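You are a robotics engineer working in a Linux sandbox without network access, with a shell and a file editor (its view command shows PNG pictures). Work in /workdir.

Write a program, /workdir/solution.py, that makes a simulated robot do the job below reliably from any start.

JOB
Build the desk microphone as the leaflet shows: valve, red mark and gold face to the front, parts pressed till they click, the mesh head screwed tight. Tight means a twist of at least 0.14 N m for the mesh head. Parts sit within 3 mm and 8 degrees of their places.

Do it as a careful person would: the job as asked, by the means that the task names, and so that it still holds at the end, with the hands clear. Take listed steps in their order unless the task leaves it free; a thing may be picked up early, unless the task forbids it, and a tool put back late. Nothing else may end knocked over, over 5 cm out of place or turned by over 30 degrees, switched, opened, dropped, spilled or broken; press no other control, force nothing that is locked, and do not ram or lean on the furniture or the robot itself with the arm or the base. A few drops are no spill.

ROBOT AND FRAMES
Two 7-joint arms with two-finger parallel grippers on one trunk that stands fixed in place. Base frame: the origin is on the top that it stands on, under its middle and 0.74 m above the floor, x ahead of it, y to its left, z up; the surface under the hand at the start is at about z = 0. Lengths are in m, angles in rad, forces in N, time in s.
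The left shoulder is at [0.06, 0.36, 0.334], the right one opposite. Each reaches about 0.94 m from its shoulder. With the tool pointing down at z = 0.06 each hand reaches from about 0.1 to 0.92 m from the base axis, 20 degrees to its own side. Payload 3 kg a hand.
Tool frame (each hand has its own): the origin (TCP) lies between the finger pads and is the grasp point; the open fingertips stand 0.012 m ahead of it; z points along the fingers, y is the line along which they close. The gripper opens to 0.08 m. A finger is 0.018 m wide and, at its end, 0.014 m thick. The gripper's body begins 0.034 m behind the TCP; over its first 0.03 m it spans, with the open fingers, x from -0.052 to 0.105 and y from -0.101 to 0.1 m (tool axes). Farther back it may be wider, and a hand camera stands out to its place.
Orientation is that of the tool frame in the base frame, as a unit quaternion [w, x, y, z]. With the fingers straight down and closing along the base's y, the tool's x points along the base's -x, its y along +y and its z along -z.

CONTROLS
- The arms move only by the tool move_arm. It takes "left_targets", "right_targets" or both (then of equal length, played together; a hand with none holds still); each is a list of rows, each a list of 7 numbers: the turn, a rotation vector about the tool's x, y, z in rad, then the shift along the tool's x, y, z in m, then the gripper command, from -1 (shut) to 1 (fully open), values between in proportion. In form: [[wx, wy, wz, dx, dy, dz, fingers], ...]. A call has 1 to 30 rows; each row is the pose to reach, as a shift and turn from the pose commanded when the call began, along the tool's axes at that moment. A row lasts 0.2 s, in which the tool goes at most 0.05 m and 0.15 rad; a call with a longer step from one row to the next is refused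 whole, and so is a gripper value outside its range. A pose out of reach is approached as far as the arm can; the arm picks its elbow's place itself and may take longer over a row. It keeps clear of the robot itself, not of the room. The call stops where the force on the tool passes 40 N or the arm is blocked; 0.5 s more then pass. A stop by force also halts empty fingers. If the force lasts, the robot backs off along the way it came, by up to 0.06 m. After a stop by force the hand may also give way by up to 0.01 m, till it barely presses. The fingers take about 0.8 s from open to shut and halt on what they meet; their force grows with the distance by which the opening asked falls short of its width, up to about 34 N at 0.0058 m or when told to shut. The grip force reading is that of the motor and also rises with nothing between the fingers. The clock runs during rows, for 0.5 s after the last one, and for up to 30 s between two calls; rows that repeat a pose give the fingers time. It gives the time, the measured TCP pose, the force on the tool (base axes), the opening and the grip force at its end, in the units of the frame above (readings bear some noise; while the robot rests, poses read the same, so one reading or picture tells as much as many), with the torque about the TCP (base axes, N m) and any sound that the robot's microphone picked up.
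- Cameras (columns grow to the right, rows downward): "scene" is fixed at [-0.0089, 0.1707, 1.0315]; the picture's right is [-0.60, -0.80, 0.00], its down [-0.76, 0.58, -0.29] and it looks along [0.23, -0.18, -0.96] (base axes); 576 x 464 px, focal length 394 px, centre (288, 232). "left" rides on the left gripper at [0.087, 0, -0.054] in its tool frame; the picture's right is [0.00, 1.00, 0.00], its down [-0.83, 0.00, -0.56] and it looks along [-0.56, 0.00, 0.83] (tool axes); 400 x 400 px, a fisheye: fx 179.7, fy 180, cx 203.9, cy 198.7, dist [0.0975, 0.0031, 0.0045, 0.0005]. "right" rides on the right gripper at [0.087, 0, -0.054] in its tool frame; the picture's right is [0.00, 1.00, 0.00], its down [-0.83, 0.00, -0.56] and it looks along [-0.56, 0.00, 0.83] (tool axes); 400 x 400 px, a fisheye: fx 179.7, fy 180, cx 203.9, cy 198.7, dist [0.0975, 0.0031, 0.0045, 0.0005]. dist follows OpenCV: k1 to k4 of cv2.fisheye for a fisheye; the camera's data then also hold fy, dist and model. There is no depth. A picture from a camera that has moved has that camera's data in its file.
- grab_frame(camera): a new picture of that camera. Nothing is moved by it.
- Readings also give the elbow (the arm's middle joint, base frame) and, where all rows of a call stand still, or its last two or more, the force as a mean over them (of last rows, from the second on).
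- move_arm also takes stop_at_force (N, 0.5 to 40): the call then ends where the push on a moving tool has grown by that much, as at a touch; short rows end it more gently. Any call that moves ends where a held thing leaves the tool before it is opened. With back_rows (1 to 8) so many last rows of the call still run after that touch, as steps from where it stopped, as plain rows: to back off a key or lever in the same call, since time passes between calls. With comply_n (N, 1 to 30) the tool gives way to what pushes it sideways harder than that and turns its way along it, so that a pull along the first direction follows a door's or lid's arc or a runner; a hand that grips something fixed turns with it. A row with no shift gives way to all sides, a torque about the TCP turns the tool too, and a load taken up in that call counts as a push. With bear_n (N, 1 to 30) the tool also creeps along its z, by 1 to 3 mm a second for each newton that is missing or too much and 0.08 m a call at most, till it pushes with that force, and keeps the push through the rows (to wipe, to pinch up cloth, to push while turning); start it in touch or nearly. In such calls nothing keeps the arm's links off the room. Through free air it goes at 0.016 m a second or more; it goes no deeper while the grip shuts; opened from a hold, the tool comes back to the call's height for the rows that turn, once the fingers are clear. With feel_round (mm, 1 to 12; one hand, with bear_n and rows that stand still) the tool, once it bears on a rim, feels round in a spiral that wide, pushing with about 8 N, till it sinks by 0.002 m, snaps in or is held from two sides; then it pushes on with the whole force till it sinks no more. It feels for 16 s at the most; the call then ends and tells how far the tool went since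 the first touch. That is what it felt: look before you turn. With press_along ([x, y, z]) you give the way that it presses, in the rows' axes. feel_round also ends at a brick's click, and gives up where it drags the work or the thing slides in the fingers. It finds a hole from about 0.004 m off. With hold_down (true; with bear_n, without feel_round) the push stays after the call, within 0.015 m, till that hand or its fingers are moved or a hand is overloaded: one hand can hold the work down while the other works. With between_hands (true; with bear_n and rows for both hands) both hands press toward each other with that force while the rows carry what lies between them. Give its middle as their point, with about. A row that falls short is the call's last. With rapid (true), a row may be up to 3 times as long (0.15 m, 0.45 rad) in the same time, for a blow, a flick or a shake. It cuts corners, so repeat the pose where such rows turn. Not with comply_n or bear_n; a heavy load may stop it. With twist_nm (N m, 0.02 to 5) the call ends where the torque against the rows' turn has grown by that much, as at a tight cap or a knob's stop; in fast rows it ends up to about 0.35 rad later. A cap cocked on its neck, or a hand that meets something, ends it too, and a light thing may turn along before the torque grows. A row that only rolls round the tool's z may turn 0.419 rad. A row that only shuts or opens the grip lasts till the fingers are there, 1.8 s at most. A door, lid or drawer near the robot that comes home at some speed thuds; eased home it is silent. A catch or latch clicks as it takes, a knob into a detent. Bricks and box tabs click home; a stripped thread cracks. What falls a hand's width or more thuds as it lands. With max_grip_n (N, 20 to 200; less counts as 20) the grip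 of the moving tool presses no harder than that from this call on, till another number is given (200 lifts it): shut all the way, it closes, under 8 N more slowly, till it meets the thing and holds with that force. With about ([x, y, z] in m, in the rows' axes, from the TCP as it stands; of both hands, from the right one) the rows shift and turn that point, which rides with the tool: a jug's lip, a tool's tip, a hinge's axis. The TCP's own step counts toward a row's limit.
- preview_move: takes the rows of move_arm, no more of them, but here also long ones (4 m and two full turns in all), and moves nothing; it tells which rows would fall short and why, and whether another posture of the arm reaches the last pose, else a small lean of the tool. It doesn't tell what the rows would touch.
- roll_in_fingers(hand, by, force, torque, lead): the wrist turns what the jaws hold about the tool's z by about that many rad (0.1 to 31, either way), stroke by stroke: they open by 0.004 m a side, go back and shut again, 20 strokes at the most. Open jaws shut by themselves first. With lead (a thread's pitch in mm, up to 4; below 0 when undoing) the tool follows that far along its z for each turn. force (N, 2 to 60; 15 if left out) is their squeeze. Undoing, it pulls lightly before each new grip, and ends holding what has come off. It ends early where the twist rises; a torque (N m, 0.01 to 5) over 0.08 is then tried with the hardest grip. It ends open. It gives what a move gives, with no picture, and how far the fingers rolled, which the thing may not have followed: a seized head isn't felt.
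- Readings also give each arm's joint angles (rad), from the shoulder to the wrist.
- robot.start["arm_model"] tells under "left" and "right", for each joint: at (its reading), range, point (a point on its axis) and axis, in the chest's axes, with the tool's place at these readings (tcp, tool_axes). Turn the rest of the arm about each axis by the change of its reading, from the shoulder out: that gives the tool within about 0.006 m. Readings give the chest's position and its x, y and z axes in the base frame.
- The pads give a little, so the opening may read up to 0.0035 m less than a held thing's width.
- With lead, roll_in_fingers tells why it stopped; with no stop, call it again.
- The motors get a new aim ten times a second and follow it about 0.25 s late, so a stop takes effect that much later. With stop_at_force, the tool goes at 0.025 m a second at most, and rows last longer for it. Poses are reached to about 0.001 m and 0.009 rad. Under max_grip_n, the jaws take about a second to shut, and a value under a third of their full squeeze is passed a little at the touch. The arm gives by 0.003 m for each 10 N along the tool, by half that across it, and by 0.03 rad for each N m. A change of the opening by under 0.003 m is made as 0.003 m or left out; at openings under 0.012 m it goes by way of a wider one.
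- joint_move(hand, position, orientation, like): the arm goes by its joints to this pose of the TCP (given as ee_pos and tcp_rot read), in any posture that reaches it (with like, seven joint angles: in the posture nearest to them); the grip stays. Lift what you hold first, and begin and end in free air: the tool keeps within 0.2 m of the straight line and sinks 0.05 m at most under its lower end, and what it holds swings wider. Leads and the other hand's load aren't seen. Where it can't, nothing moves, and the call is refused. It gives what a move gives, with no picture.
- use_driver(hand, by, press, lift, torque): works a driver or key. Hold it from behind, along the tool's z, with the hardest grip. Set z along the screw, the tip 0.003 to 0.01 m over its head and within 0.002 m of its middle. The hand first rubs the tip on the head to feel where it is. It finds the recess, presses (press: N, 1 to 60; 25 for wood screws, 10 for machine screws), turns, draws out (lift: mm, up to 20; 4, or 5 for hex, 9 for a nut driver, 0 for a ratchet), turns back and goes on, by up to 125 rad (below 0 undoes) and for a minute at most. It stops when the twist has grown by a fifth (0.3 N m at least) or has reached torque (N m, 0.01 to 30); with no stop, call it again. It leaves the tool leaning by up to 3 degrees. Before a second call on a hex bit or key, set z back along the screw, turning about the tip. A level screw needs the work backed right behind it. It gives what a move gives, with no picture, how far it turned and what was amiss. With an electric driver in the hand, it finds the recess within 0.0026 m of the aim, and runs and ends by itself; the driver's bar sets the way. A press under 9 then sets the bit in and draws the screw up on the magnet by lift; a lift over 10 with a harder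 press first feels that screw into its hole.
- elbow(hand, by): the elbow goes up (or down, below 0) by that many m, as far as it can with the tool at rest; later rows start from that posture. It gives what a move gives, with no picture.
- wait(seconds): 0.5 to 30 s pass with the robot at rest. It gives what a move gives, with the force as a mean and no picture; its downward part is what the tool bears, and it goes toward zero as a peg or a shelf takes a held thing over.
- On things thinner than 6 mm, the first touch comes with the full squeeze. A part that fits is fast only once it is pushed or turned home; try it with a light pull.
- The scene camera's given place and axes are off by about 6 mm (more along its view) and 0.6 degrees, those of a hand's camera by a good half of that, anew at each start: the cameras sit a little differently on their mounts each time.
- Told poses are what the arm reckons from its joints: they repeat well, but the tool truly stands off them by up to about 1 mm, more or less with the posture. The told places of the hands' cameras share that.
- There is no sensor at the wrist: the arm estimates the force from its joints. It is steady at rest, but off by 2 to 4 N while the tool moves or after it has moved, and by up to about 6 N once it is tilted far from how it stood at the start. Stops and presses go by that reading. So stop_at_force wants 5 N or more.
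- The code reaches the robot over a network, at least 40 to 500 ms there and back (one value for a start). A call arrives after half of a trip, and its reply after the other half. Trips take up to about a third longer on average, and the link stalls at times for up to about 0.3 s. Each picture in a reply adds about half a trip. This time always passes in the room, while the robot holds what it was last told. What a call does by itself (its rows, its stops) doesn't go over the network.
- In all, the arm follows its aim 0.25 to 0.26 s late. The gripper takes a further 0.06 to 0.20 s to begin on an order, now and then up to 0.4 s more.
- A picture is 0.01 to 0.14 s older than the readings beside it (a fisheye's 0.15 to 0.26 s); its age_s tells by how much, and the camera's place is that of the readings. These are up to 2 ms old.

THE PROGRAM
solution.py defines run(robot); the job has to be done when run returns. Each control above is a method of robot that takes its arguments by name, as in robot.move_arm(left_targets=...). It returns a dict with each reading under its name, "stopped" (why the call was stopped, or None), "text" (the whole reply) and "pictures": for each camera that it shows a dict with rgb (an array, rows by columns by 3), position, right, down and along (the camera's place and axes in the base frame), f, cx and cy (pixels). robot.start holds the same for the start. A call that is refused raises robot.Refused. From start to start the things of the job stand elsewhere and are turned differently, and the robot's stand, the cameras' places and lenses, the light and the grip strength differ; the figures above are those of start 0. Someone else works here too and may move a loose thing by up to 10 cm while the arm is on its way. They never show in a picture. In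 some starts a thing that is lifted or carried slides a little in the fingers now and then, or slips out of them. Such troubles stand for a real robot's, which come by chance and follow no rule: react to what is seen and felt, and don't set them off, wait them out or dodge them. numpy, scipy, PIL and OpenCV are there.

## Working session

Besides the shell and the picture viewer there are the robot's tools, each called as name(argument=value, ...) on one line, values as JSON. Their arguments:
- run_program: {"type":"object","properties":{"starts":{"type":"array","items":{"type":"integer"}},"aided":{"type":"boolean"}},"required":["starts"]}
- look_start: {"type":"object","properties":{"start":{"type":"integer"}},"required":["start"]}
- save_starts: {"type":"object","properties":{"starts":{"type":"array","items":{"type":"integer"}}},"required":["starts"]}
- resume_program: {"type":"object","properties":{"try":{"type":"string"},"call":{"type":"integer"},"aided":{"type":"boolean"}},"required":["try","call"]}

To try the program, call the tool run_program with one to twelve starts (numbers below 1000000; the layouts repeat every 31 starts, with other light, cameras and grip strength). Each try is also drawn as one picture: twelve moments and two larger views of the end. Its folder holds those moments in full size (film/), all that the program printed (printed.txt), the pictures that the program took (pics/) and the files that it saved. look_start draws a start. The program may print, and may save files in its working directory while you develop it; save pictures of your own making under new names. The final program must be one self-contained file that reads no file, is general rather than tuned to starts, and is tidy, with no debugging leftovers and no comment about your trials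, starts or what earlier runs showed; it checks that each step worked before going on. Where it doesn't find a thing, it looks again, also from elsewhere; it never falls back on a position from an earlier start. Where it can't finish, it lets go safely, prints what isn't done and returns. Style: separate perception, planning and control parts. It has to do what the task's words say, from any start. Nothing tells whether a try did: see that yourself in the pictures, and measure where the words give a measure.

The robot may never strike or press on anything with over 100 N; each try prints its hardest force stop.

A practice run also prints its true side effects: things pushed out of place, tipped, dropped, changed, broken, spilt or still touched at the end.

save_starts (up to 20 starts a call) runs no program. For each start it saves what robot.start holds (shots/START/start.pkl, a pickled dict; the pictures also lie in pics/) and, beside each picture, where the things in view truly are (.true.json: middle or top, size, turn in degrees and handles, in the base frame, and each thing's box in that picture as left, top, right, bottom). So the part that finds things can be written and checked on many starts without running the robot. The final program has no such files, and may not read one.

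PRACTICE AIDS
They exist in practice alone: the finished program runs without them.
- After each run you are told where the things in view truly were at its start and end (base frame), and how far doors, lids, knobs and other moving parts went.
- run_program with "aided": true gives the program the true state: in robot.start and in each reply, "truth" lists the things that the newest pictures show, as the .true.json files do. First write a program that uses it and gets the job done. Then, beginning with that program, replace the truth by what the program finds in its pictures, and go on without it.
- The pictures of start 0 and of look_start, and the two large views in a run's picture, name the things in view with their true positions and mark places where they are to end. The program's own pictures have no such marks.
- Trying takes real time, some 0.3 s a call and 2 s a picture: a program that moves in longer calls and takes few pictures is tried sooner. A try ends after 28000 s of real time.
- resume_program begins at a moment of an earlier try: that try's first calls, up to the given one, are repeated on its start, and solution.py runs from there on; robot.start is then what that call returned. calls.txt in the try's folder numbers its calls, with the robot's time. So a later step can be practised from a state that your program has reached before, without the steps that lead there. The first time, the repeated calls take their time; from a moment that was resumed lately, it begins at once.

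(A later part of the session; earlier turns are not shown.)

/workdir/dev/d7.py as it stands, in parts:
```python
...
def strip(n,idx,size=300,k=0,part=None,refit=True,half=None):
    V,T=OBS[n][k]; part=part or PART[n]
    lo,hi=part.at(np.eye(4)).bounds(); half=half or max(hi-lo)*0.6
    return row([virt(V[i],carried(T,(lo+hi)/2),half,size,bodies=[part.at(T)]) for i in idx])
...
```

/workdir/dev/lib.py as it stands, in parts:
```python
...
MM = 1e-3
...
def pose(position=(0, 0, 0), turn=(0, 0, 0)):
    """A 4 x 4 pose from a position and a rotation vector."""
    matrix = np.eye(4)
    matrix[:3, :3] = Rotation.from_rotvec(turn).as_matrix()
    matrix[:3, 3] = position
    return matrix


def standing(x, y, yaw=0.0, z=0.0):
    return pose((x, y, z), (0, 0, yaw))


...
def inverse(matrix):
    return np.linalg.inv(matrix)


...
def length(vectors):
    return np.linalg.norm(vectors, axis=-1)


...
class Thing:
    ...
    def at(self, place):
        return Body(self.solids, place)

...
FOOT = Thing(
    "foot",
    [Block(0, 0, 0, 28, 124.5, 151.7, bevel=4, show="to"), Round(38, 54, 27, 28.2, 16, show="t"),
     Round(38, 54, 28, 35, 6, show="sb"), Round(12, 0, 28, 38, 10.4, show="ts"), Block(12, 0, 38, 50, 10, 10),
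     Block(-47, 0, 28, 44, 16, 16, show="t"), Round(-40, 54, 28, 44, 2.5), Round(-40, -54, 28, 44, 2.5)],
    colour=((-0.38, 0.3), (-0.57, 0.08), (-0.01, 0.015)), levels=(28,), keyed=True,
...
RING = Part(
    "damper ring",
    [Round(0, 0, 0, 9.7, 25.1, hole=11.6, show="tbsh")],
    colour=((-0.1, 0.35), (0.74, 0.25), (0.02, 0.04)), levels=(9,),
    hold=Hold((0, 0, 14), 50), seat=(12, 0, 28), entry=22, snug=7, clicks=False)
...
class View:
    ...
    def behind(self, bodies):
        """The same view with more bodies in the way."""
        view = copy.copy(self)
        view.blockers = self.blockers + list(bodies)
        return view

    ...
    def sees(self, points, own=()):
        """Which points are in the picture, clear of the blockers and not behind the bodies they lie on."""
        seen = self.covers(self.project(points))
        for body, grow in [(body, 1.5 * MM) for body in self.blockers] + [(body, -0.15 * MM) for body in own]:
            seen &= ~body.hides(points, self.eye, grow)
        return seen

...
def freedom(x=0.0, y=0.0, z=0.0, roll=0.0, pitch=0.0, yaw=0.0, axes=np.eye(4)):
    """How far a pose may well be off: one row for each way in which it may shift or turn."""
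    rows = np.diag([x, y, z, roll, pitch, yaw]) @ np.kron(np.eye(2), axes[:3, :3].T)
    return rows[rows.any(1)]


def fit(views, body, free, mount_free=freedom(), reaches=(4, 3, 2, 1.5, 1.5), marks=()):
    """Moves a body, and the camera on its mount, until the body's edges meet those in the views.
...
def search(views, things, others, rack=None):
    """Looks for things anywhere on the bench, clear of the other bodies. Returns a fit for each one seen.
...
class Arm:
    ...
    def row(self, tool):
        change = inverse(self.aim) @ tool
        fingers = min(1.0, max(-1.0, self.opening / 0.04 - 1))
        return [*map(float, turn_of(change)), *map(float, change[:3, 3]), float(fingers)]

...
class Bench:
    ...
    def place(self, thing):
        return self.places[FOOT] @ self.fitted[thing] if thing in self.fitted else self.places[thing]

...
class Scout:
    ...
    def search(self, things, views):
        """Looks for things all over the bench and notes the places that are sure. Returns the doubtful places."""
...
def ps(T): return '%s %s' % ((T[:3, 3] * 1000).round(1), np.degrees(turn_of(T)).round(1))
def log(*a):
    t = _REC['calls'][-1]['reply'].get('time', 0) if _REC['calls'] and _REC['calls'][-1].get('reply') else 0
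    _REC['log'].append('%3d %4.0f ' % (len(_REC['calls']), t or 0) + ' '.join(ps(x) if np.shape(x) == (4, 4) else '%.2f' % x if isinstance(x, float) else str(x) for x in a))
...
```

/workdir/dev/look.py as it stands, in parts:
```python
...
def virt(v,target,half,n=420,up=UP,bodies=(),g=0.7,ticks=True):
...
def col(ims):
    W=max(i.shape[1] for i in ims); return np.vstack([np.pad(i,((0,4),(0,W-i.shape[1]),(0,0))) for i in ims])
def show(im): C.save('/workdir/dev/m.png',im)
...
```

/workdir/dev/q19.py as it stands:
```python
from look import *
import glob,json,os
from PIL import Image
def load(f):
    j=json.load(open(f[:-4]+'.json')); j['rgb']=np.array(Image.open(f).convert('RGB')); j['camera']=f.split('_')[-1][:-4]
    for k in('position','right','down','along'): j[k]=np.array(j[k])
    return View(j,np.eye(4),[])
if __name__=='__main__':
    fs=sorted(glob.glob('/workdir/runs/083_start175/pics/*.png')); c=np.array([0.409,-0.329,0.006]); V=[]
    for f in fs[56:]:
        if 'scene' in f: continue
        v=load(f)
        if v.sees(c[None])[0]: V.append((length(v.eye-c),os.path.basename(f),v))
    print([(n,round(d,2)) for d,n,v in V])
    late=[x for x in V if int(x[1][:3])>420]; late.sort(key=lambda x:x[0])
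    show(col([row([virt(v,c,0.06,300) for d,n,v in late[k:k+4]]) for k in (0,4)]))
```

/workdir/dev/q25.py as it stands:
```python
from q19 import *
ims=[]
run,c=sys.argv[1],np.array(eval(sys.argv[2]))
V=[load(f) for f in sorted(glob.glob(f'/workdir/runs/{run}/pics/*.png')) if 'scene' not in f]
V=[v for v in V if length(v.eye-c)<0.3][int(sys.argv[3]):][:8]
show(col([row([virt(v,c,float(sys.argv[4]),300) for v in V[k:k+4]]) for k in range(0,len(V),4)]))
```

run_program(starts=[193,194,195,196,197,198,199,200,201,202,203,204])

```text
start 193: the program ran to its end; ended at 1184 s after 797 calls; force stops 0; side effects: none; picture: runs/090_start193/film.png
truly, at the start (base frame, m): microphone foot middle [0.276, -0.063, 0.025], turned -93.0 degrees; damper ring middle [0.239, 0.115, 0.005], turned -123.0 degrees; green amplifier board middle [0.32, -0.21, 0.036], turned -90.0 degrees; body sleeve middle [0.135, 0.189, 0.035], turned -70.0 degrees; transformer can middle [0.414, 0.014, 0.016], turned -112.0 degrees; microphone frame middle [0.104, -0.08, 0.041], turned -111.0 degrees; glass valve middle [0.315, -0.275, 0.038], turned -90.0 degrees; head plate middle [0.23, -0.19, 0.011], turned -78.0 degrees; gold capsule middle [0.315, -0.33, 0.037], turned -90.0 degrees; mesh head middle [0.346, 0.086, 0.032], turned -61.0 degrees; cream knob middle [0.265, 0.194, 0.009], turned -79.0 degrees; cream knob middle [0.407, 0.151, 0.009], turned -81.0 degrees; pop screen middle [0.315, -0.405, 0.091], turned -90.0 degrees; microphone leaflet middle [0.576, -0.055, 0.133], turned -83.0 degrees
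truly, at the end (base frame, m): microphone foot middle [0.276, -0.063, 0.025], turned -93.0 degrees; damper ring middle [0.288, -0.065, 0.033], turned -155.0 degrees; body sleeve middle [0.288, -0.064, 0.091], turned -103.0 degrees; transformer can middle [0.317, -0.011, 0.045], turned -100.0 degrees; microphone frame middle [0.288, -0.064, 0.079], turned -93.0 degrees; head plate middle [0.288, -0.064, 0.131], turned -95.0 degrees; mesh head middle [0.288, -0.064, 0.167], turned -64.0 degrees; cream knob middle [0.239, -0.007, 0.039], turned -82.0 degrees; cream knob middle [0.234, -0.115, 0.039], turned -126.0 degrees; pop screen middle [0.229, -0.061, 0.115], turned -93.0 degrees
Trying again: no longer in its place: transformer can.
The mesh head is tight: it bore 0.19 N m.
The microphone is built.

start 194: the program ran to its end; ended at 1487 s after 979 calls; force stops 0; side effects: none; picture: runs/090_start194/film.png
truly, at the start (base frame, m): microphone foot middle [0.306, -0.024, 0.025], turned -96.0 degrees; damper ring middle [0.15, 0.031, 0.005], turned -88.0 degrees; green amplifier board middle [0.32, -0.16, 0.036], turned -90.0 degrees; body sleeve middle [0.346, 0.339, 0.035], turned -76.0 degrees; transformer can middle [0.319, 0.102, 0.016], turned -63.0 degrees; microphone frame middle [0.098, -0.083, 0.041], turned -83.0 degrees; glass valve middle [0.315, -0.225, 0.038], turned -90.0 degrees; head plate middle [0.126, -0.238, 0.011], turned -125.0 degrees; gold capsule middle [0.315, -0.28, 0.037], turned -90.0 degrees; mesh head middle [0.205, 0.225, 0.032], turned -109.0 degrees; cream knob middle [0.327, 0.215, 0.009], turned -73.0 degrees; cream knob middle [0.402, 0.279, 0.009], turned -90.0 degrees; pop screen middle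 [0.315, -0.355, 0.091], turned -90.0 degrees; microphone leaflet middle [0.563, 0.172, 0.133], turned -100.0 degrees
truly, at the end (base frame, m): microphone foot middle [0.306, -0.024, 0.025], turned -96.0 degrees; damper ring middle [0.319, -0.025, 0.033], turned -95.0 degrees; body sleeve middle [0.318, -0.026, 0.091], turned -124.0 degrees; transformer can middle [0.349, 0.025, 0.045], turned -84.0 degrees; microphone frame middle [0.318, -0.026, 0.079], turned -96.0 degrees; head plate middle [0.318, -0.026, 0.131], turned -97.0 degrees; mesh head middle [0.318, -0.026, 0.167], turned -130.0 degrees; cream knob middle [0.272, 0.033, 0.039], turned -103.0 degrees; cream knob middle [0.261, -0.074, 0.039], turned -140.0 degrees; pop screen middle [0.259, -0.02, 0.115], turned 84.0 degrees
Trying again: no longer in its place: body sleeve.
The mesh head is tight: it bore 0.24 N m.
Trying again: the right arm did not get through: the held thing left the tool.
Trying again: the right arm did not get through: the robot refused the move.
Trying again: the pop screen slipped out of the fingers.
The microphone is built.

start 195: the program ran to its end; ended at 1096 s after 788 calls; force stops 0; side effects: none; picture: runs/090_start195/film.png
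truly, at the start (base frame, m): microphone foot middle [0.248, -0.082, 0.025], turned -92.0 degrees; damper ring middle [0.221, 0.07, 0.005], turned -89.0 degrees; green amplifier board middle [0.32, -0.21, 0.036], turned -90.0 degrees; body sleeve middle [0.332, 0.309, 0.035], turned -115.0 degrees; transformer can middle [0.285, 0.079, 0.016], turned -106.0 degrees; microphone frame middle [0.128, -0.164, 0.041], turned -103.0 degrees; glass valve middle [0.315, -0.275, 0.038], turned -90.0 degrees; head plate middle [0.252, -0.234, 0.011], turned -62.0 degrees; gold capsule middle [0.315, -0.33, 0.037], turned -90.0 degrees; mesh head middle [0.144, 0.108, 0.032], turned -118.0 degrees; cream knob middle [0.297, 0.129, 0.009], turned -79.0 degrees; cream knob middle [0.243, 0.221, 0.009], turned -117.0 degrees; pop screen middle [0.315, -0.405, 0.091], turned -90.0 degrees; microphone leaflet middle [0.563, 0.107, 0.133], turned -86.0 degrees
truly, at the end (base frame, m): microphone foot middle [0.248, -0.082, 0.025], turned -92.0 degrees; damper ring middle [0.26, -0.081, 0.033], turned -61.0 degrees; body sleeve middle [0.259, -0.082, 0.091], turned -132.0 degrees; transformer can middle [0.287, -0.029, 0.045], turned -122.0 degrees; microphone frame middle [0.26, -0.082, 0.079], turned -92.0 degrees; head plate middle [0.26, -0.082, 0.131], turned -91.0 degrees; mesh head middle [0.26, -0.082, 0.167], turned -134.0 degrees; cream knob middle [0.209, -0.027, 0.039], turned -65.0 degrees; cream knob middle [0.206, -0.135, 0.039], turned 165.0 degrees; pop screen middle [0.201, -0.081, 0.115], turned -92.0 degrees
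The mesh head is tight: it bore 0.19 N m.
The microphone is built.

start 196: the program ran to its end; ended at 1010 s after 771 calls; force stops 0; side effects: none; picture: runs/090_start196/film.png
truly, at the start (base frame, m): microphone foot middle [0.297, -0.06, 0.025], turned -105.0 degrees; damper ring middle [0.122, 0.039, 0.005], turned -118.0 degrees; green amplifier board middle [0.32, -0.21, 0.036], turned -90.0 degrees; body sleeve middle [0.137, 0.142, 0.035], turned -86.0 degrees; transformer can middle [0.386, 0.083, 0.016], turned -96.0 degrees; microphone frame middle [0.19, -0.214, 0.041], turned -88.0 degrees; glass valve middle [0.315, -0.275, 0.038], turned -90.0 degrees; head plate middle [0.206, -0.296, 0.011], turned -87.0 degrees; gold capsule middle [0.315, -0.33, 0.037], turned -90.0 degrees; mesh head middle [0.234, 0.216, 0.032], turned -104.0 degrees; cream knob middle [0.408, 0.129, 0.009], turned -83.0 degrees; cream knob middle [0.332, 0.241, 0.009], turned -61.0 degrees; pop screen middle [0.315, -0.405, 0.091], turned -90.0 degrees; microphone leaflet middle [0.571, -0.024, 0.133], turned -84.0 degrees
truly, at the end (base frame, m): microphone foot middle [0.297, -0.06, 0.025], turned -105.0 degrees; damper ring middle [0.308, -0.063, 0.033], turned -58.0 degrees; body sleeve middle [0.309, -0.063, 0.091], turned -86.0 degrees; transformer can middle [0.347, -0.018, 0.045], turned -112.0 degrees; microphone frame middle [0.309, -0.063, 0.079], turned -105.0 degrees; head plate middle [0.309, -0.063, 0.131], turned -105.0 degrees; mesh head middle [0.309, -0.063, 0.167], turned -134.0 degrees; cream knob middle [0.245, -0.102, 0.039], turned -38.0 degrees; cream knob middle [0.272, 0.002, 0.039], turned -60.0 degrees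; pop screen middle [0.252, -0.048, 0.115], turned -105.0 degrees
The mesh head is tight: it bore 0.24 N m.
The microphone is built.

start 197: the program ran to its end; ended at 997 s after 815 calls; force stops 0; side effects: none; picture: runs/090_start197/film.png
truly, at the start (base frame, m): microphone foot middle [0.263, -0.069, 0.025], turned -99.0 degrees; damper ring middle [0.132, 0.043, 0.005], turned -106.0 degrees; green amplifier board middle [0.32, -0.21, 0.036], turned -90.0 degrees; body sleeve middle [0.191, 0.296, 0.035], turned -92.0 degrees; transformer can middle [0.315, 0.104, 0.016], turned -101.0 degrees; microphone frame middle [0.241, -0.208, 0.041], turned -113.0 degrees; glass valve middle [0.315, -0.275, 0.038], turned -90.0 degrees; head plate middle [0.121, -0.225, 0.011], turned -122.0 degrees; gold capsule middle [0.315, -0.33, 0.037], turned -90.0 degrees; mesh head middle [0.211, 0.195, 0.032], turned -102.0 degrees; cream knob middle [0.218, 0.067, 0.009], turned -114.0 degrees; cream knob middle [0.297, 0.213, 0.009], turned -109.0 degrees; pop screen middle [0.315, -0.405, 0.091], turned -90.0 degrees; microphone leaflet middle [0.517, 0.046, 0.133], turned -76.0 degrees
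truly, at the end (base frame, m): microphone foot middle [0.263, -0.069, 0.025], turned -99.0 degrees; damper ring middle [0.275, -0.071, 0.033], turned -145.0 degrees; body sleeve middle [0.275, -0.071, 0.091], turned -41.0 degrees; transformer can middle [0.309, -0.021, 0.045], turned -112.0 degrees; microphone frame middle [0.275, -0.071, 0.079], turned -99.0 degrees; head plate middle [0.275, -0.071, 0.131], turned -99.0 degrees; mesh head middle [0.275, -0.071, 0.167], turned -126.0 degrees; cream knob middle [0.232, -0.009, 0.039], turned -124.0 degrees; cream knob middle [0.215, -0.116, 0.039], turned -163.0 degrees; pop screen middle [0.217, -0.061, 0.115], turned -99.0 degrees
Trying again: no longer in its place: frame.
Trying again: no longer in its place: frame.
The mesh head is tight: it bore 0.24 N m.
The microphone is built.

start 198: the program ran to its end; ended at 1161 s after 935 calls; force stops 0; side effects: none; picture: runs/090_start198/film.png
truly, at the start (base frame, m): microphone foot middle [0.301, -0.067, 0.025], turned -102.0 degrees; damper ring middle [0.15, 0.082, 0.005], turned -89.0 degrees; green amplifier board middle [0.32, -0.21, 0.036], turned -90.0 degrees; body sleeve middle [0.325, 0.308, 0.035], turned -54.0 degrees; transformer can middle [0.183, -0.01, 0.016], turned -58.0 degrees; microphone frame middle [0.208, -0.219, 0.041], turned -68.0 degrees; glass valve middle [0.315, -0.275, 0.038], turned -90.0 degrees; head plate middle [0.227, -0.344, 0.011], turned -109.0 degrees; gold capsule middle [0.315, -0.33, 0.037], turned -90.0 degrees; mesh head middle [0.2, 0.172, 0.032], turned -71.0 degrees; cream knob middle [0.306, 0.134, 0.009], turned -89.0 degrees; cream knob middle [0.304, 0.226, 0.009],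 turned -114.0 degrees; pop screen middle [0.315, -0.405, 0.091], turned -90.0 degrees; microphone leaflet middle [0.535, -0.115, 0.133], turned -89.0 degrees
truly, at the end (base frame, m): microphone foot middle [0.301, -0.068, 0.025], turned -102.0 degrees; damper ring middle [0.312, -0.07, 0.033], turned -25.0 degrees; body sleeve middle [0.312, -0.07, 0.091], turned -51.0 degrees; transformer can middle [0.349, -0.023, 0.045], turned -70.0 degrees; microphone frame middle [0.313, -0.07, 0.079], turned -103.0 degrees; head plate middle [0.313, -0.07, 0.131], turned -104.0 degrees; mesh head middle [0.313, -0.07, 0.167], turned -99.0 degrees; cream knob middle [0.273, -0.006, 0.039], turned -86.0 degrees; cream knob middle [0.251, -0.112, 0.039], turned -140.0 degrees; pop screen middle [0.255, -0.058, 0.115], turned -101.0 degrees
Trying again: the damper ring has slid in the fingers.
The mesh head is tight: it bore 0.17 N m.
The microphone is built.

start 199: the program ran to its end; ended at 1216 s after 777 calls; force stops 0; side effects: none; picture: runs/090_start199/film.png
truly, at the start (base frame, m): microphone foot middle [0.292, -0.04, 0.025], turned -84.0 degrees; damper ring middle [0.163, 0.022, 0.005], turned -69.0 degrees; green amplifier board middle [0.32, -0.21, 0.036], turned -90.0 degrees; body sleeve middle [0.201, 0.278, 0.035], turned -111.0 degrees; transformer can middle [0.349, 0.081, 0.016], turned -116.0 degrees; microphone frame middle [0.191, -0.19, 0.041], turned -66.0 degrees; glass valve middle [0.315, -0.275, 0.038], turned -90.0 degrees; head plate middle [0.185, -0.321, 0.011], turned -125.0 degrees; gold capsule middle [0.315, -0.33, 0.037], turned -90.0 degrees; mesh head middle [0.241, 0.186, 0.032], turned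 -79.0 degrees; cream knob middle [0.37, 0.153, 0.009], turned -118.0 degrees; cream knob middle [0.234, 0.107, 0.009], turned -118.0 degrees; pop screen middle [0.315, -0.405, 0.091], turned -90.0 degrees; microphone leaflet middle [0.508, 0.089, 0.133], turned -90.0 degrees
truly, at the end (base frame, m): microphone foot middle [0.292, -0.04, 0.025], turned -84.0 degrees; damper ring middle [0.304, -0.039, 0.033], turned -63.0 degrees; body sleeve middle [0.304, -0.039, 0.091], turned 165.0 degrees; transformer can middle [0.324, 0.018, 0.045], turned -110.0 degrees; microphone frame middle [0.304, -0.039, 0.079], turned -84.0 degrees; head plate middle [0.304, -0.039, 0.131], turned -84.0 degrees; mesh head middle [0.304, -0.039, 0.167], turned -89.0 degrees; cream knob middle [0.246, 0.009, 0.039], turned 174.0 degrees; cream knob middle [0.258, -0.098, 0.039], turned -8.0 degrees; pop screen middle [0.245, -0.045, 0.115], turned -84.0 degrees
The mesh head is tight: it bore 0.19 N m.
The microphone is built.

start 200: the program ran to its end; ended at 157 s after 101 calls; force stops 0; side effects: none; picture: runs/090_start200/film.png
truly, at the start (base frame, m): microphone foot middle [0.236, -0.082, 0.025], turned -88.0 degrees; damper ring middle [0.134, 0.077, 0.005], turned -62.0 degrees; green amplifier board middle [0.32, -0.21, 0.036], turned -90.0 degrees; body sleeve middle [0.112, 0.165, 0.035], turned -68.0 degrees; transformer can middle [0.347, 0.025, 0.016], turned -106.0 degrees; microphone frame middle [0.093, -0.09, 0.041], turned -65.0 degrees; glass valve middle [0.315, -0.275, 0.038], turned -90.0 degrees; head plate middle [0.202, -0.273, 0.011], turned -96.0 degrees; gold capsule middle [0.315, -0.33, 0.037], turned -90.0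 degrees; mesh head middle [0.213, 0.172, 0.032], turned -118.0 degrees; cream knob middle [0.31, 0.082, 0.009], turned -122.0 degrees; cream knob middle [0.358, 0.182, 0.009], turned -98.0 degrees; pop screen middle [0.315, -0.405, 0.091], turned -90.0 degrees; microphone leaflet middle [0.552, -0.066, 0.133], turned -104.0 degrees
truly, at the end (base frame, m): microphone foot middle [0.236, -0.082, 0.025], turned -88.0 degrees; damper ring middle [0.248, -0.081, 0.033], turned -58.0 degrees; green amplifier board middle [0.32, -0.21, 0.036], turned -90.0 degrees; body sleeve middle [0.112, 0.165, 0.035], turned -68.0 degrees; transformer can middle [0.347, 0.025, 0.016], turned -106.0 degrees; microphone frame middle [0.093, -0.09, 0.041], turned -65.0 degrees; glass valve middle [0.315, -0.275, 0.038], turned -90.0 degrees; head plate middle [0.202, -0.273, 0.011], turned -96.0 degrees; gold capsule middle [0.315, -0.33, 0.037], turned -90.0 degrees; mesh head middle [0.213, 0.172, 0.032], turned -118.0 degrees; cream knob middle [0.31, 0.082, 0.009], turned -122.0 degrees; cream knob middle [0.358, 0.182, 0.009], turned -98.0 degrees; pop screen middle [0.315, -0.405, 0.091], turned -90.0 degrees
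Stopped: the damper ring did not stay in its place. Not done: fit the damper ring, fit the transformer can, fit the frame, fit the green board, fit the glass valve, fit the body sleeve, fit the head plate, fit the gold capsule, fit the mesh head, screw the mesh head tight, fit the left knob, fit the right knob, fit the pop screen.

start 201: the program ran to its end; ended at 1226 s after 794 calls; force stops 0; side effects: none; picture: runs/090_start201/film.png
truly, at the start (base frame, m): microphone foot middle [0.289, -0.113, 0.025], turned -98.0 degrees; damper ring middle [0.263, 0.036, 0.005], turned -79.0 degrees; green amplifier board middle [0.32, -0.26, 0.036], turned -90.0 degrees; body sleeve middle [0.171, 0.221, 0.035], turned -96.0 degrees; transformer can middle [0.353, 0.047, 0.016], turned -65.0 degrees; microphone frame middle [0.237, -0.255, 0.041], turned -106.0 degrees; glass valve middle [0.315, -0.325, 0.038], turned -90.0 degrees; head plate middle [0.202, -0.384, 0.011], turned -124.0 degrees; gold capsule middle [0.315, -0.38, 0.037], turned -90.0 degrees; mesh head middle [0.181, 0.123, 0.032], turned -100.0 degrees; cream knob middle [0.341, 0.096, 0.009], turned -63.0 degrees; cream knob middle [0.301, 0.177, 0.009], turned -107.0 degrees; pop screen middle [0.315, -0.455, 0.091], turned -90.0 degrees; microphone leaflet middle [0.516, -0.092, 0.133], turned -87.0 degrees
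truly, at the end (base frame, m): microphone foot middle [0.289, -0.113, 0.025], turned -98.0 degrees; damper ring middle [0.301, -0.114, 0.033], turned -117.0 degrees; body sleeve middle [0.3, -0.115, 0.091], turned -135.0 degrees; transformer can middle [0.334, -0.065, 0.045], turned -104.0 degrees; microphone frame middle [0.301, -0.115, 0.079], turned -98.0 degrees; head plate middle [0.301, -0.115, 0.131], turned -99.0 degrees; mesh head middle [0.301, -0.115, 0.167], turned -122.0 degrees; cream knob middle [0.242, -0.161, 0.039], turned -99.0 degrees; cream knob middle [0.257, -0.054, 0.039], turned -114.0 degrees; pop screen middle [0.243, -0.107, 0.115], turned -97.0 degrees
The mesh head is tight: it bore 0.22 N m.
The microphone is built.

start 202: the program ran to its end; ended at 1050 s after 800 calls; force stops 0; side effects: none; picture: runs/090_start202/film.png
truly, at the start (base frame, m): microphone foot middle [0.285, -0.059, 0.025], turned -78.0 degrees; damper ring middle [0.105, -0.012, 0.005], turned -69.0 degrees; green amplifier board middle [0.32, -0.21, 0.036], turned -90.0 degrees; body sleeve middle [0.115, 0.215, 0.035], turned -95.0 degrees; transformer can middle [0.335, 0.086, 0.016], turned -85.0 degrees; microphone frame middle [0.117, -0.197, 0.041], turned -80.0 degrees; glass valve middle [0.315, -0.275, 0.038], turned -90.0 degrees; head plate middle [0.233, -0.323, 0.011], turned -80.0 degrees; gold capsule middle [0.315, -0.33, 0.037], turned -90.0 degrees; mesh head middle [0.107, 0.096, 0.032], turned -94.0 degrees; cream knob middle [0.396, 0.13, 0.009], turned -84.0 degrees; cream knob middle [0.182, 0.207, 0.009], turned -114.0 degrees; pop screen middle [0.315, -0.405, 0.091], turned -90.0 degrees; microphone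 leaflet middle [0.548, 0.015, 0.133], turned -84.0 degrees
truly, at the end (base frame, m): microphone foot middle [0.285, -0.059, 0.025], turned -78.0 degrees; damper ring middle [0.297, -0.057, 0.033], turned -42.0 degrees; body sleeve middle [0.297, -0.056, 0.091], turned -68.0 degrees; transformer can middle [0.311, 0.001, 0.045], turned -88.0 degrees; microphone frame middle [0.297, -0.057, 0.079], turned -79.0 degrees; head plate middle [0.297, -0.057, 0.131], turned -78.0 degrees; mesh head middle [0.297, -0.057, 0.167], turned -53.0 degrees; cream knob middle [0.235, -0.014, 0.039], turned -147.0 degrees; cream knob middle [0.257, -0.12, 0.039], turned -57.0 degrees; pop screen middle [0.239, -0.069, 0.115], turned -78.0 degrees
The mesh head is tight: it bore 0.21 N m.
Trying again: neither hand can get at the right knob.
The microphone is built.

start 203: the program ran to its end; ended at 2633 s after 864 calls; force stops 0; side effects: none; picture: runs/090_start203/film.png
truly, at the start (base frame, m): microphone foot middle [0.302, -0.116, 0.025], turned -74.0 degrees; damper ring middle [0.161, -0.071, 0.005], turned -69.0 degrees; green amplifier board middle [0.32, -0.26, 0.036], turned -90.0 degrees; body sleeve middle [0.141, 0.217, 0.035], turned -75.0 degrees; transformer can middle [0.323, 0.009, 0.016], turned -100.0 degrees; microphone frame middle [0.169, -0.272, 0.041], turned -83.0 degrees; glass valve middle [0.315, -0.325, 0.038], turned -90.0 degrees; head plate middle [0.191, -0.361, 0.011], turned -74.0 degrees; gold capsule middle [0.315, -0.38, 0.037], turned -90.0 degrees; mesh head middle [0.107, 0.036, 0.032], turned -127.0 degrees; cream knob middle [0.243, 0.032, 0.009], turned -83.0 degrees; cream knob middle [0.187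, 0.055, 0.009], turned -103.0 degrees; pop screen middle [0.315, -0.455, 0.091], turned -90.0 degrees; microphone leaflet middle [0.593, 0.051, 0.133], turned -94.0 degrees
truly, at the end (base frame, m): microphone foot middle [0.302, -0.116, 0.025], turned -74.0 degrees; damper ring middle [0.314, -0.112, 0.033], turned -53.0 degrees; body sleeve middle [0.315, -0.113, 0.091], turned -117.0 degrees; transformer can middle [0.324, -0.053, 0.045], turned -115.0 degrees; microphone frame middle [0.314, -0.112, 0.079], turned -74.0 degrees; head plate middle [0.314, -0.112, 0.131], turned -74.0 degrees; gold capsule middle [0.329, -0.34, 0.033], turned -84.0 degrees; mesh head middle [0.107, 0.036, 0.032], turned -127.0 degrees; cream knob middle [0.243, 0.032, 0.009], turned -83.0 degrees; cream knob middle [0.187, 0.055, 0.009], turned -103.0 degrees; pop screen middle [0.315, -0.455, 0.091], turned -90.0 degrees
Trying again: the left arm did not get through: the robot refused the move.
Trying again: the fingers did not get down to the head plate.
Trying again: the left arm did not get through: the held thing left the tool.
Trying again: not to be seen: gold capsule.
Trying again: not to be seen: mesh head.
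Trying again: not to be seen: gold capsule.
Stopped: nowhere to be found: gold capsule. Not done: fit the gold capsule, fit the mesh head, screw the mesh head tight, fit the left knob, fit the right knob, fit the pop screen.

start 204: the program ran to its end; ended at 1207 s after 905 calls; force stops 0; side effects: none; picture: runs/090_start204/film.png
truly, at the start (base frame, m): microphone foot middle [0.296, -0.011, 0.025], turned -68.0 degrees; damper ring middle [0.138, 0.115, 0.005], turned -98.0 degrees; green amplifier board middle [0.32, -0.16, 0.036], turned -90.0 degrees; body sleeve middle [0.308, 0.333, 0.035], turned -100.0 degrees; transformer can middle [0.391, 0.133, 0.016], turned -78.0 degrees; microphone frame middle [0.131, -0.134, 0.041], turned -126.0 degrees; glass valve middle [0.315, -0.225, 0.038], turned -90.0 degrees; head plate middle [0.133, -0.249, 0.011], turned -105.0 degrees; gold capsule middle [0.315, -0.28, 0.037], turned -90.0 degrees; mesh head middle [0.149, 0.213, 0.032], turned -122.0 degrees; cream knob middle [0.389, 0.195, 0.009], turned -127.0 degrees; cream knob middle [0.188, 0.297, 0.009], turned -89.0 degrees; pop screen middle [0.315, -0.355, 0.091], turned -90.0 degrees; microphone leaflet middle [0.56, 0.038, 0.133], turned -95.0 degrees
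truly, at the end (base frame, m): microphone foot middle [0.296, -0.01, 0.025], turned -68.0 degrees; damper ring middle [0.307, -0.006, 0.033], turned -91.0 degrees; body sleeve middle [0.307, -0.006, 0.091], turned -169.0 degrees; transformer can middle [0.311, 0.054, 0.045], turned -87.0 degrees; microphone frame middle [0.307, -0.006, 0.079], turned -68.0 degrees; head plate middle [0.307, -0.006, 0.131], turned -68.0 degrees; mesh head middle [0.307, -0.006, 0.167], turned -116.0 degrees; cream knob middle [0.239, 0.025, 0.039], turned -121.0 degrees; cream knob middle [0.279, -0.075, 0.039], turned 159.0 degrees; pop screen middle [0.252, -0.028, 0.115], turned -69.0 degrees
Trying again: no longer in its place: body sleeve.
The mesh head is tight: it bore 0.21 N m.
Trying again: neither hand can get at the right knob.
Trying again: the right knob has slid in the fingers.
Trying again: the right arm did not get through: the robot refused the move.
Trying again: the right arm did not get through: the robot refused the move.
The microphone is built.
```

```bash
cd /workdir; ls runs/090_start200/pics | tail -8; tail -22 runs/090_start200/calls.txt | tr '\n' ';'; cd dev; cat > q27.py <<'EOF'
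from q19 import *
fs=[f for f in sorted(glob.glob('/workdir/runs/090_start200/pics/*.png')) if 'scene' not in f][-3:]
foot=standing(0.236,-0.082,math.radians(2)); place=foot@pose(np.array(RING.seat)*MM); ims=[]
for f in fs:
    v=load(f); ft=fit([v],FOOT.at(foot),freedom(4*MM,4*MM,2*MM,yaw=0.03),reaches=(8,6,4,3,2,1.5)); place=ft.pose@pose(np.array(RING.seat)*MM)
    w=v.behind([FOOT.at(ft.pose)]); r=fit([w],RING.at(place),freedom(1*MM,1*MM,2*MM)); print(f,ft.support,ps(inverse(place)@r.pose),r.support,r.count,v.eye)
    ims.append(col([virt(v,place[:3,3],0.07,400),virt(v,place[:3,3],0.07,400,bodies=[RING.at(r.pose)])]))
show(row(ims))
EOF
python q27.py
```

```text
095_left.json
095_left.png
098_left.json
098_left.png
103_left.json
103_left.png
119_left.json
119_left.png
80 132.7 s wait;81 132.8 s grab_frame;82 136.0 s move_arm;83 136.8 s move_arm;84 137.8 s wait;85 137.9 s grab_frame;86 140.2 s move_arm;87 140.9 s move_arm;88 142.7 s move_arm;89 144.8 s move_arm;90 145.6 s move_arm;91 146.4 s move_arm;92 147.1 s move_arm;93 147.9 s move_arm;94 148.7 s move_arm;95 149.7 s move_arm;96 151.0 s move_arm;97 152.4 s move_arm;98 153.5 s wait;99 153.5 s grab_frame;100 155.1 s joint_move;101 157.3 s joint_move;/workdir/runs/090_start200/pics/098_left.png 0.7460562586784363 [-0.96  0.88 -1.44] [0. 0. 0.] 0.2321428507566452 51 [ 0.2285 -0.062   0.1903]
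/workdir/runs/090_start200/pics/103_left.png 0.7527809739112854 [-0.04  0.42  0.42] [ 0.  0. -0.] 0.3053167462348938 63 [ 0.2296 -0.0619  0.1679]
/workdir/runs/090_start200/pics/119_left.png 0.8266326189041138 [0.4  0.57 2.67] [0. 0. 0.] 0.7638888955116272 67 [ 0.2301 -0.0616  0.1991]
```

View /workdir/dev/m.png

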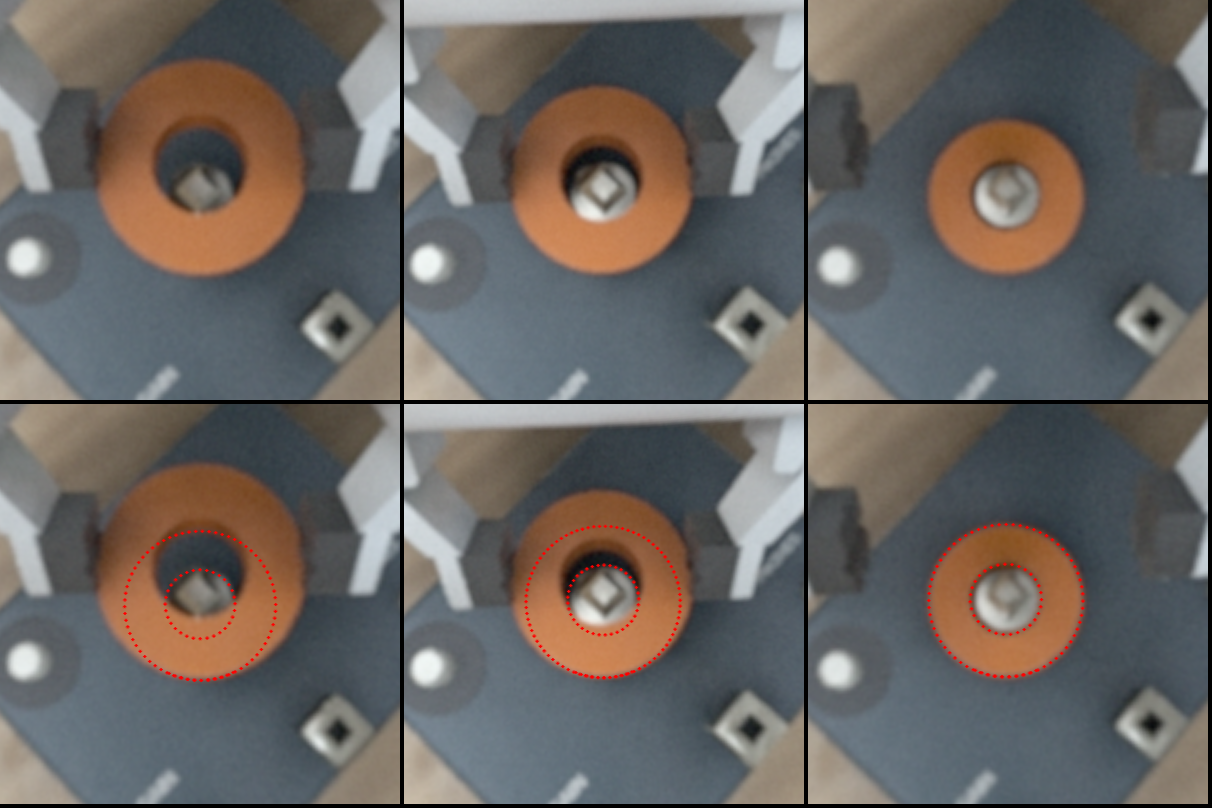

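```bash
cd /workdir && python - <<'EOF'
import glob,re,numpy as np,collections
D=collections.defaultdict(list)
for f in sorted(glob.glob('runs/0[67]*/log.txt')):
    if int(f[5:8])<65: continue
    part=None
    for l in open(f):
        if '-----' in l: part=l.split('-----')[1].strip()
        m=re.search(r' after \[(.*?)\] \[(.*?)\] (\S+) (\d+)',l)
        if m: D[part].append([*map(float,m[1].split()),float(m[3]),int(m[4])])
for p,v in D.items():
    v=np.array(v); e=np.linalg.norm(v[:,:3],axis=1); ok=v[:,4]>=30
    print('%-26s n=%d checked=%d err p50 %.1f max %s z %.1f..%.1f supp min %s'%(p,len(v),ok.sum(),np.median(e),np.sort(e[ok])[-3:].round(1),v[:,2].min(),v[:,2].max(),np.sort(v[ok,3])[:3]))
EOF
cd dev; python q25.py 090_start203 '(0.329,-0.34,0.03)' 14 0.07; grep -n "held thing\|refused" ../runs/090_start203/calls.txt | head; ls ../runs/090_start203/pics | wc -l
```

```text
fit the damper ring        n=40 checked=40 err p50 0.8 max [1.8 2.  2.1] z -0.5..1.9 supp min [0.71 0.79 0.82]
fit the transformer can    n=38 checked=38 err p50 0.6 max [1.6 1.6 1.7] z -0.3..1.5 supp min [0.66 0.72 0.73]
fit the frame              n=38 checked=38 err p50 0.4 max [1.3 1.5 2.3] z -0.5..2.3 supp min [0.59 0.71 0.72]
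fit the green board        n=38 checked=0 err p50 0.2 max [] z -0.1..0.1 supp min []
fit the glass valve        n=38 checked=10 err p50 0.8 max [1.8 1.8 2.2] z -1.9..1.5 supp min [0.48 0.48 0.55]
fit the body sleeve        n=38 checked=38 err p50 0.7 max [1.1 1.3 1.5] z -1.2..1.0 supp min [0.59 0.6  0.61]
fit the head plate         n=40 checked=40 err p50 0.8 max [1.7 1.7 2.1] z -1.9..-0.0 supp min [0.67 0.67 0.7 ]
fit the gold capsule       n=39 checked=39 err p50 0.8 max [1.2 1.2 1.4] z -1.4..0.4 supp min [0.66 0.66 0.67]
fit the mesh head          n=34 checked=34 err p50 0.8 max [2.7 2.7 2.9] z -2.6..1.0 supp min [0.61 0.63 0.64]
fit the left knob          n=33 checked=33 err p50 0.7 max [1.2 1.2 1.4] z -1.1..0.6 supp min [0.76 0.76 0.77]
fit the right knob         n=32 checked=32 err p50 0.5 max [1.  1.3 1.3] z -0.5..1.3 supp min [0.75 0.82 0.83]
fit the pop screen         n=34 checked=34 err p50 0.9 max [1.1 1.3 1.6] z -1.6..-0.1 supp min [0.55 0.68 0.69]
314
```

View /workdir/dev/m.png

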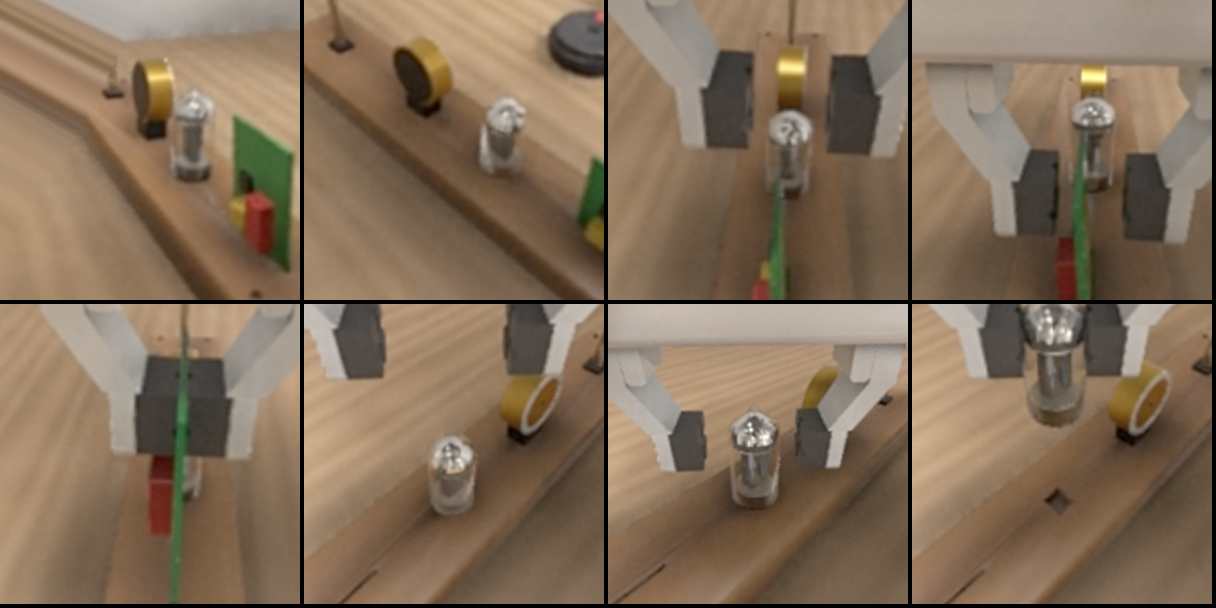

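```bash
cd /workdir/dev; python - <<'EOF'
from q19 import *
c=np.array((0.329,-0.34,0.03))
fs=[f for f in sorted(glob.glob('/workdir/runs/090_start203/pics/*.png'),key=lambda f:int(os.path.basename(f).split('_')[0])) if 'scene' not in f]
V=[(os.path.basename(f),load(f)) for f in fs[60:]]
V=[(n,v) for n,v in V if length(v.eye-c)<0.27 and v.sees(c[None])[0]]
print([n for n,v in V])
V=V[-8:]
show(col([row([virt(v,c,0.05,300) for n,v in V[k:k+4]]) for k in range(0,len(V),4)]))
EOF
```

```text
['510_left.png', '514_left.png', '518_left.png', '523_left.png', '528_left.png', '543_left.png', '550_left.png', '554_left.png', '557_left.png', '585_left.png', '623_left.png', '638_left.png', '715_left.png', '718_left.png', '752_left.png', '756_left.png', '772_left.png', '783_left.png', '815_left.png', '818_left.png', '929_left.png', '932_left.png']
```

View /workdir/dev/m.png

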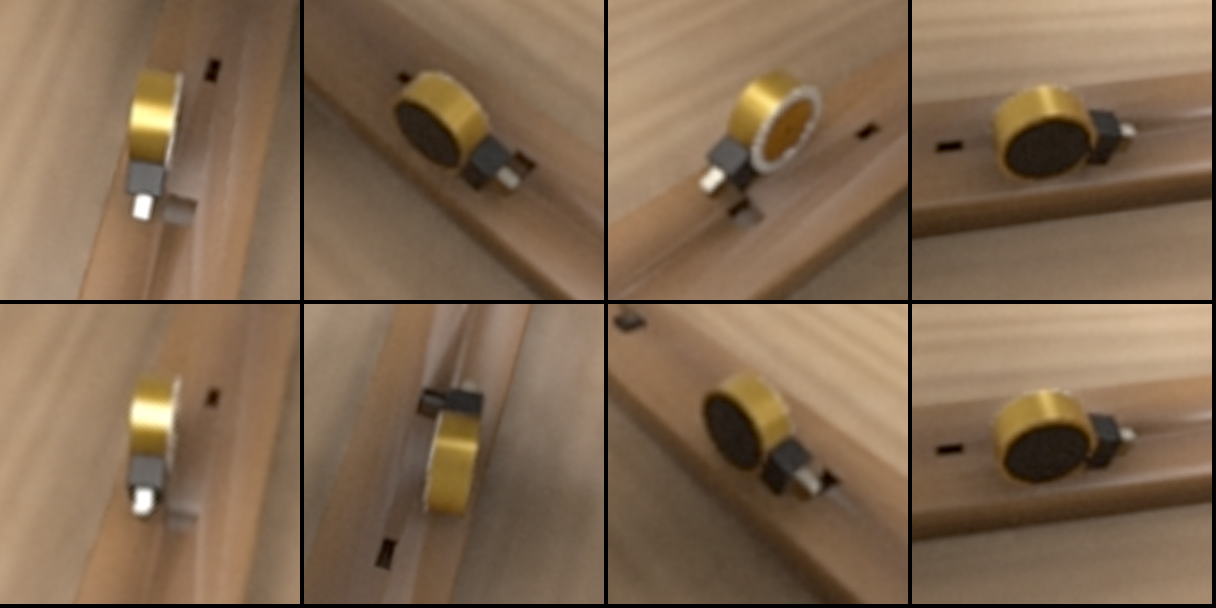

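```bash
cd /workdir && grep -l "neither hand" runs/0[6789]*/printed.txt | while read f; do echo "$f: $(grep 'neither hand' $f | sort | uniq -c | tr -s ' ' | tr '\n' ';')"; done; for r in 074_start140 074_start142; do dev/L $r 150 | grep -A40 -- '----- fit the left knob' | grep -E "plan|-----|TROUBLE"; done; dev/L 074_start142 150 | grep -E "search.*knob"; dev/L 074_start140 150 | grep -E "search.*knob"; cd dev; python - <<'EOF'
from q19 import *
for run in ('090_start202','090_start204'):
    fs=[f for f in sorted(glob.glob(f'/workdir/runs/{run}/pics/*.png'),key=lambda f:int(os.path.basename(f).split('_')[0])) if 'scene' not in f][-26:]
    print(run,*['%s %s'%(os.path.basename(f)[:-4],(np.array(json.load(open(f[:-4]+'.json'))['position'])*1000).round()) for f in fs],sep='; ')
EOF
```

```text
runs/065_start131/printed.txt:  1 Stopped: neither hand can get at the transformer can. Not done: fit the transformer can, fit the frame, fit the green board, fit the glass valve, fit the body sleeve, fit the head plate, fit the gold capsule, fit the mesh head, screw the mesh head tight, fit the left knob, fit the right knob, fit the pop screen.; 2 Trying again: neither hand can get at the fallen transformer can.; 2 Trying again: neither hand can get at the transformer can.;
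runs/065_start134/printed.txt:  1 Trying again: neither hand can get at the fallen transformer can.;
runs/065_start136/printed.txt:  1 Stopped: neither hand can get at the right knob. Not done: fit the right knob, fit the pop screen.; 1 Trying again: neither hand can get at the fallen left knob.; 1 Trying again: neither hand can get at the fallen right knob.; 5 Trying again: neither hand can get at the right knob.;
runs/083_start171/printed.txt:  1 Trying again: neither hand can get at the right knob.;
runs/087_start152/printed.txt:  1 Stopped: neither hand can get at the fallen glass valve. Not done: fit the glass valve.; 6 Trying again: neither hand can get at the fallen glass valve.;
runs/090_start202/printed.txt:  1 Trying again: neither hand can get at the right knob.;
runs/090_start204/printed.txt:  1 Trying again: neither hand can get at the right knob.;
716 1002 ----- fit the left knob
716 1002 plan left knob right cost 3.12 pitch -20 [1. 0.5 0. 2. -0.6 0.7 -1.1] slack 5
756 0 ----- fit the right knob
756 0 plan right knob right cost 3.82 pitch -20 [1.1 0.5 0.2 2. 0.3 0.8 1.] slack 5
788 0 ----- fit the pop screen
 47 0 search left knob [390.4 194.1 0.] [0. 0. 0.] 0.61 0.64 2
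 47 0 search right knob [191.1 299.2 0.] [0. 0. 0.] 0.59 0.33 0
 65 0 search right knob [188.3 296.5 0.] [0. 0. 0.] 0.65 0.45 2
490 0 search left knob [189.8 297.4 0.] [0. 0. 0.] 0.59 0.58 1
490 0 search right knob [388.7 193.5 0.] [0. 0. 0.] 0.54 0.57 1
500 0 search left knob [189.4 297. 0.] [0. 0. 0.] 0.69 0.52 3
500 0 search right knob [390. 193.9 0.] [0. 0. 0.] 0.60 0.58 2
594 0 search left knob [189.5 296.2 0.] [0. 0. 0.] 0.55 0.55 1
594 0 search right knob [390.2 193.8 0.] [0. 0. 0.] 0.50 0.61 1
603 0 search left knob [188.8 296.6 0.] [0. 0. 0.] 0.69 0.51 3
603 0 search right knob [389.5 194. 0.] [0. 0. 0.] 0.67 0.52 3
671 0 search left knob [189.3 297.3 0.] [0. 0. 0.] 0.58 0.57 1
671 0 search right knob [389.8 193.9 0.] [0. 0. 0.] 0.50 0.57 1
680 0 search left knob [189.1 296.8 0.] [0. 0. 0.] 0.63 0.52 3
680 0 search right knob [389.5 194. 0.] [0. 0. 0.] 0.58 0.52 3
773 0 search left knob [189.7 297.1 0.] [0. 0. 0.] 0.59 0.56 1
773 0 search right knob [390.1 194. 0.] [0. 0. 0.] 0.52 0.57 1
782 0 search left knob [389.8 193.8 0.] [0. 0. 0.] 0.78 0.53 2
782 0 search right knob [189.1 296.8 0.] [0. 0. 0.] 0.67 0.50 3
845 0 search left knob [390.2 193.6 0.] [0. 0. 0.] 0.51 0.58 1
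845 0 search right knob [190.1 295.4 0.] [0. 0. 0.] 0.43 0.58 1
854 0 search left knob [188.8 296.9 0.] [0. 0. 0.] 0.66 0.54 3
854 0 search right knob [389.7 194. 0.] [0. 0. 0.] 0.64 0.53 3
 88 0 search left knob [395.7 130.3 0.] [0. 0. 0.] 0.68 0.53 2
 88 0 search right knob [182.8 210.2 0.] [0. 0. 0.] 0.47 0.44 0
103 0 search right knob [181.5 207.3 0.] [0. 0. 0.] 0.69 0.52 2
090_start202; 452_right [ 231. -114.  273.]; 697_right [ 232. -114.  228.]; 703_right [447. 100. 185.]; 707_right [448.  99.  98.]; 713_right [447.  98. 185.]; 717_right [229. -75. 167.]; 720_right [231. -75. 147.]; 734_right [230. -75. 177.]; 742_left [387. -46. 174.]; 754_right [ 256. -472.  184.]; 760_right [ 545. -450.  244.]; 765_right [468. -40. 173.]; 770_right [306. 208. 182.]; 775_right [212. 260. 184.]; 779_right [212. 260.  98.]; 784_right [212. 259. 184.]; 799_right [228. -64. 167.]; 803_right [230. -66. 146.]; 818_right [229. -67. 177.]; 826_left [ 192. -373.  297.]; 829_left [ 314. -302.  222.]; 833_left [ 314. -303.  172.]; 838_left [ 315. -302.  222.]; 842_left [217.  32. 236.]; 845_left [217.  32. 215.]; 856_left [218.  30. 245.]
090_start204; 777_right [ 370. -188.  173.]; 780_right [ 451. -291.  244.]; 784_left [400. 322. 183.]; 788_left [ 432. -130.  174.]; 791_left [ 250. -209.  174.]; 794_left [ 160. -167.  174.]; 801_right [ 78. 128. 183.]; 806_right [275. 247. 126.]; 810_right [276. 246.  39.]; 815_right [276. 246. 125.]; 819_right [ 340. -156.  108.]; 822_right [ 340. -157.   87.]; 845_right [238. 211.  90.]; 853_right [276. 246. 116.]; 857_right [278. 246.  30.]; 862_right [278. 246. 117.]; 875_right [ 239. -171.   99.]; 879_right [ 239. -172.   77.]; 926_right [ 239. -171.  109.]; 934_left [ 192. -320.  296.]; 937_left [ 316. -249.  222.]; 942_left [ 317. -248.  172.]; 947_left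 [ 316. -249.  222.]; 950_left [218.  69. 237.]; 954_left [215.  70. 216.]; 963_left [215.  70. 246.]
```

```bash
cd /workdir/dev; python - <<'EOF'
from q19 import *
ims=[]
for f in ('090_start202/pics/742_left','090_start202/pics/754_right','090_start204/pics/777_right'):
    v=load(f'/workdir/runs/{f}.png'); ims.append((v.rgb*255).astype(np.uint8)); print(v.eye,v.pose[:3,2])
show(row(ims))
EOF
ls ../runs/090_start204/pics | grep png | sort -n | tail -34 | head -10 | tr '\n' ' '; ls ../runs/090_start202/pics | grep png | sort -n | head -30 | tr '\n' ' '
```

```text
[ 0.3868 -0.0465  0.1741] [ 0.5394 -0.5312 -0.6534]
[ 0.2561 -0.4722  0.1835] [-0.0014 -0.7558 -0.6549]
[ 0.3695 -0.1882  0.1729] [ 0.5324  0.5373 -0.6542]
465_left.png 724_left.png 733_right.png 738_right.png 744_right.png 748_right.png 752_right.png 771_right.png 777_right.png 780_right.png 000_left.png 000_right.png 000_scene.png 003_right.png 007_left.png 013_left.png 017_left.png 021_left.png 024_left.png 028_left.png 035_right.png 039_right.png 043_right.png 047_right.png 050_right.png 058_left.png 066_right.png 076_left.png 081_left.png 088_left.png 091_left.png 096_left.png 118_left.png 126_right.png 131_right.png 136_right.png 140_right.png 144_right.png 161_right.png 169_left.png 
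```

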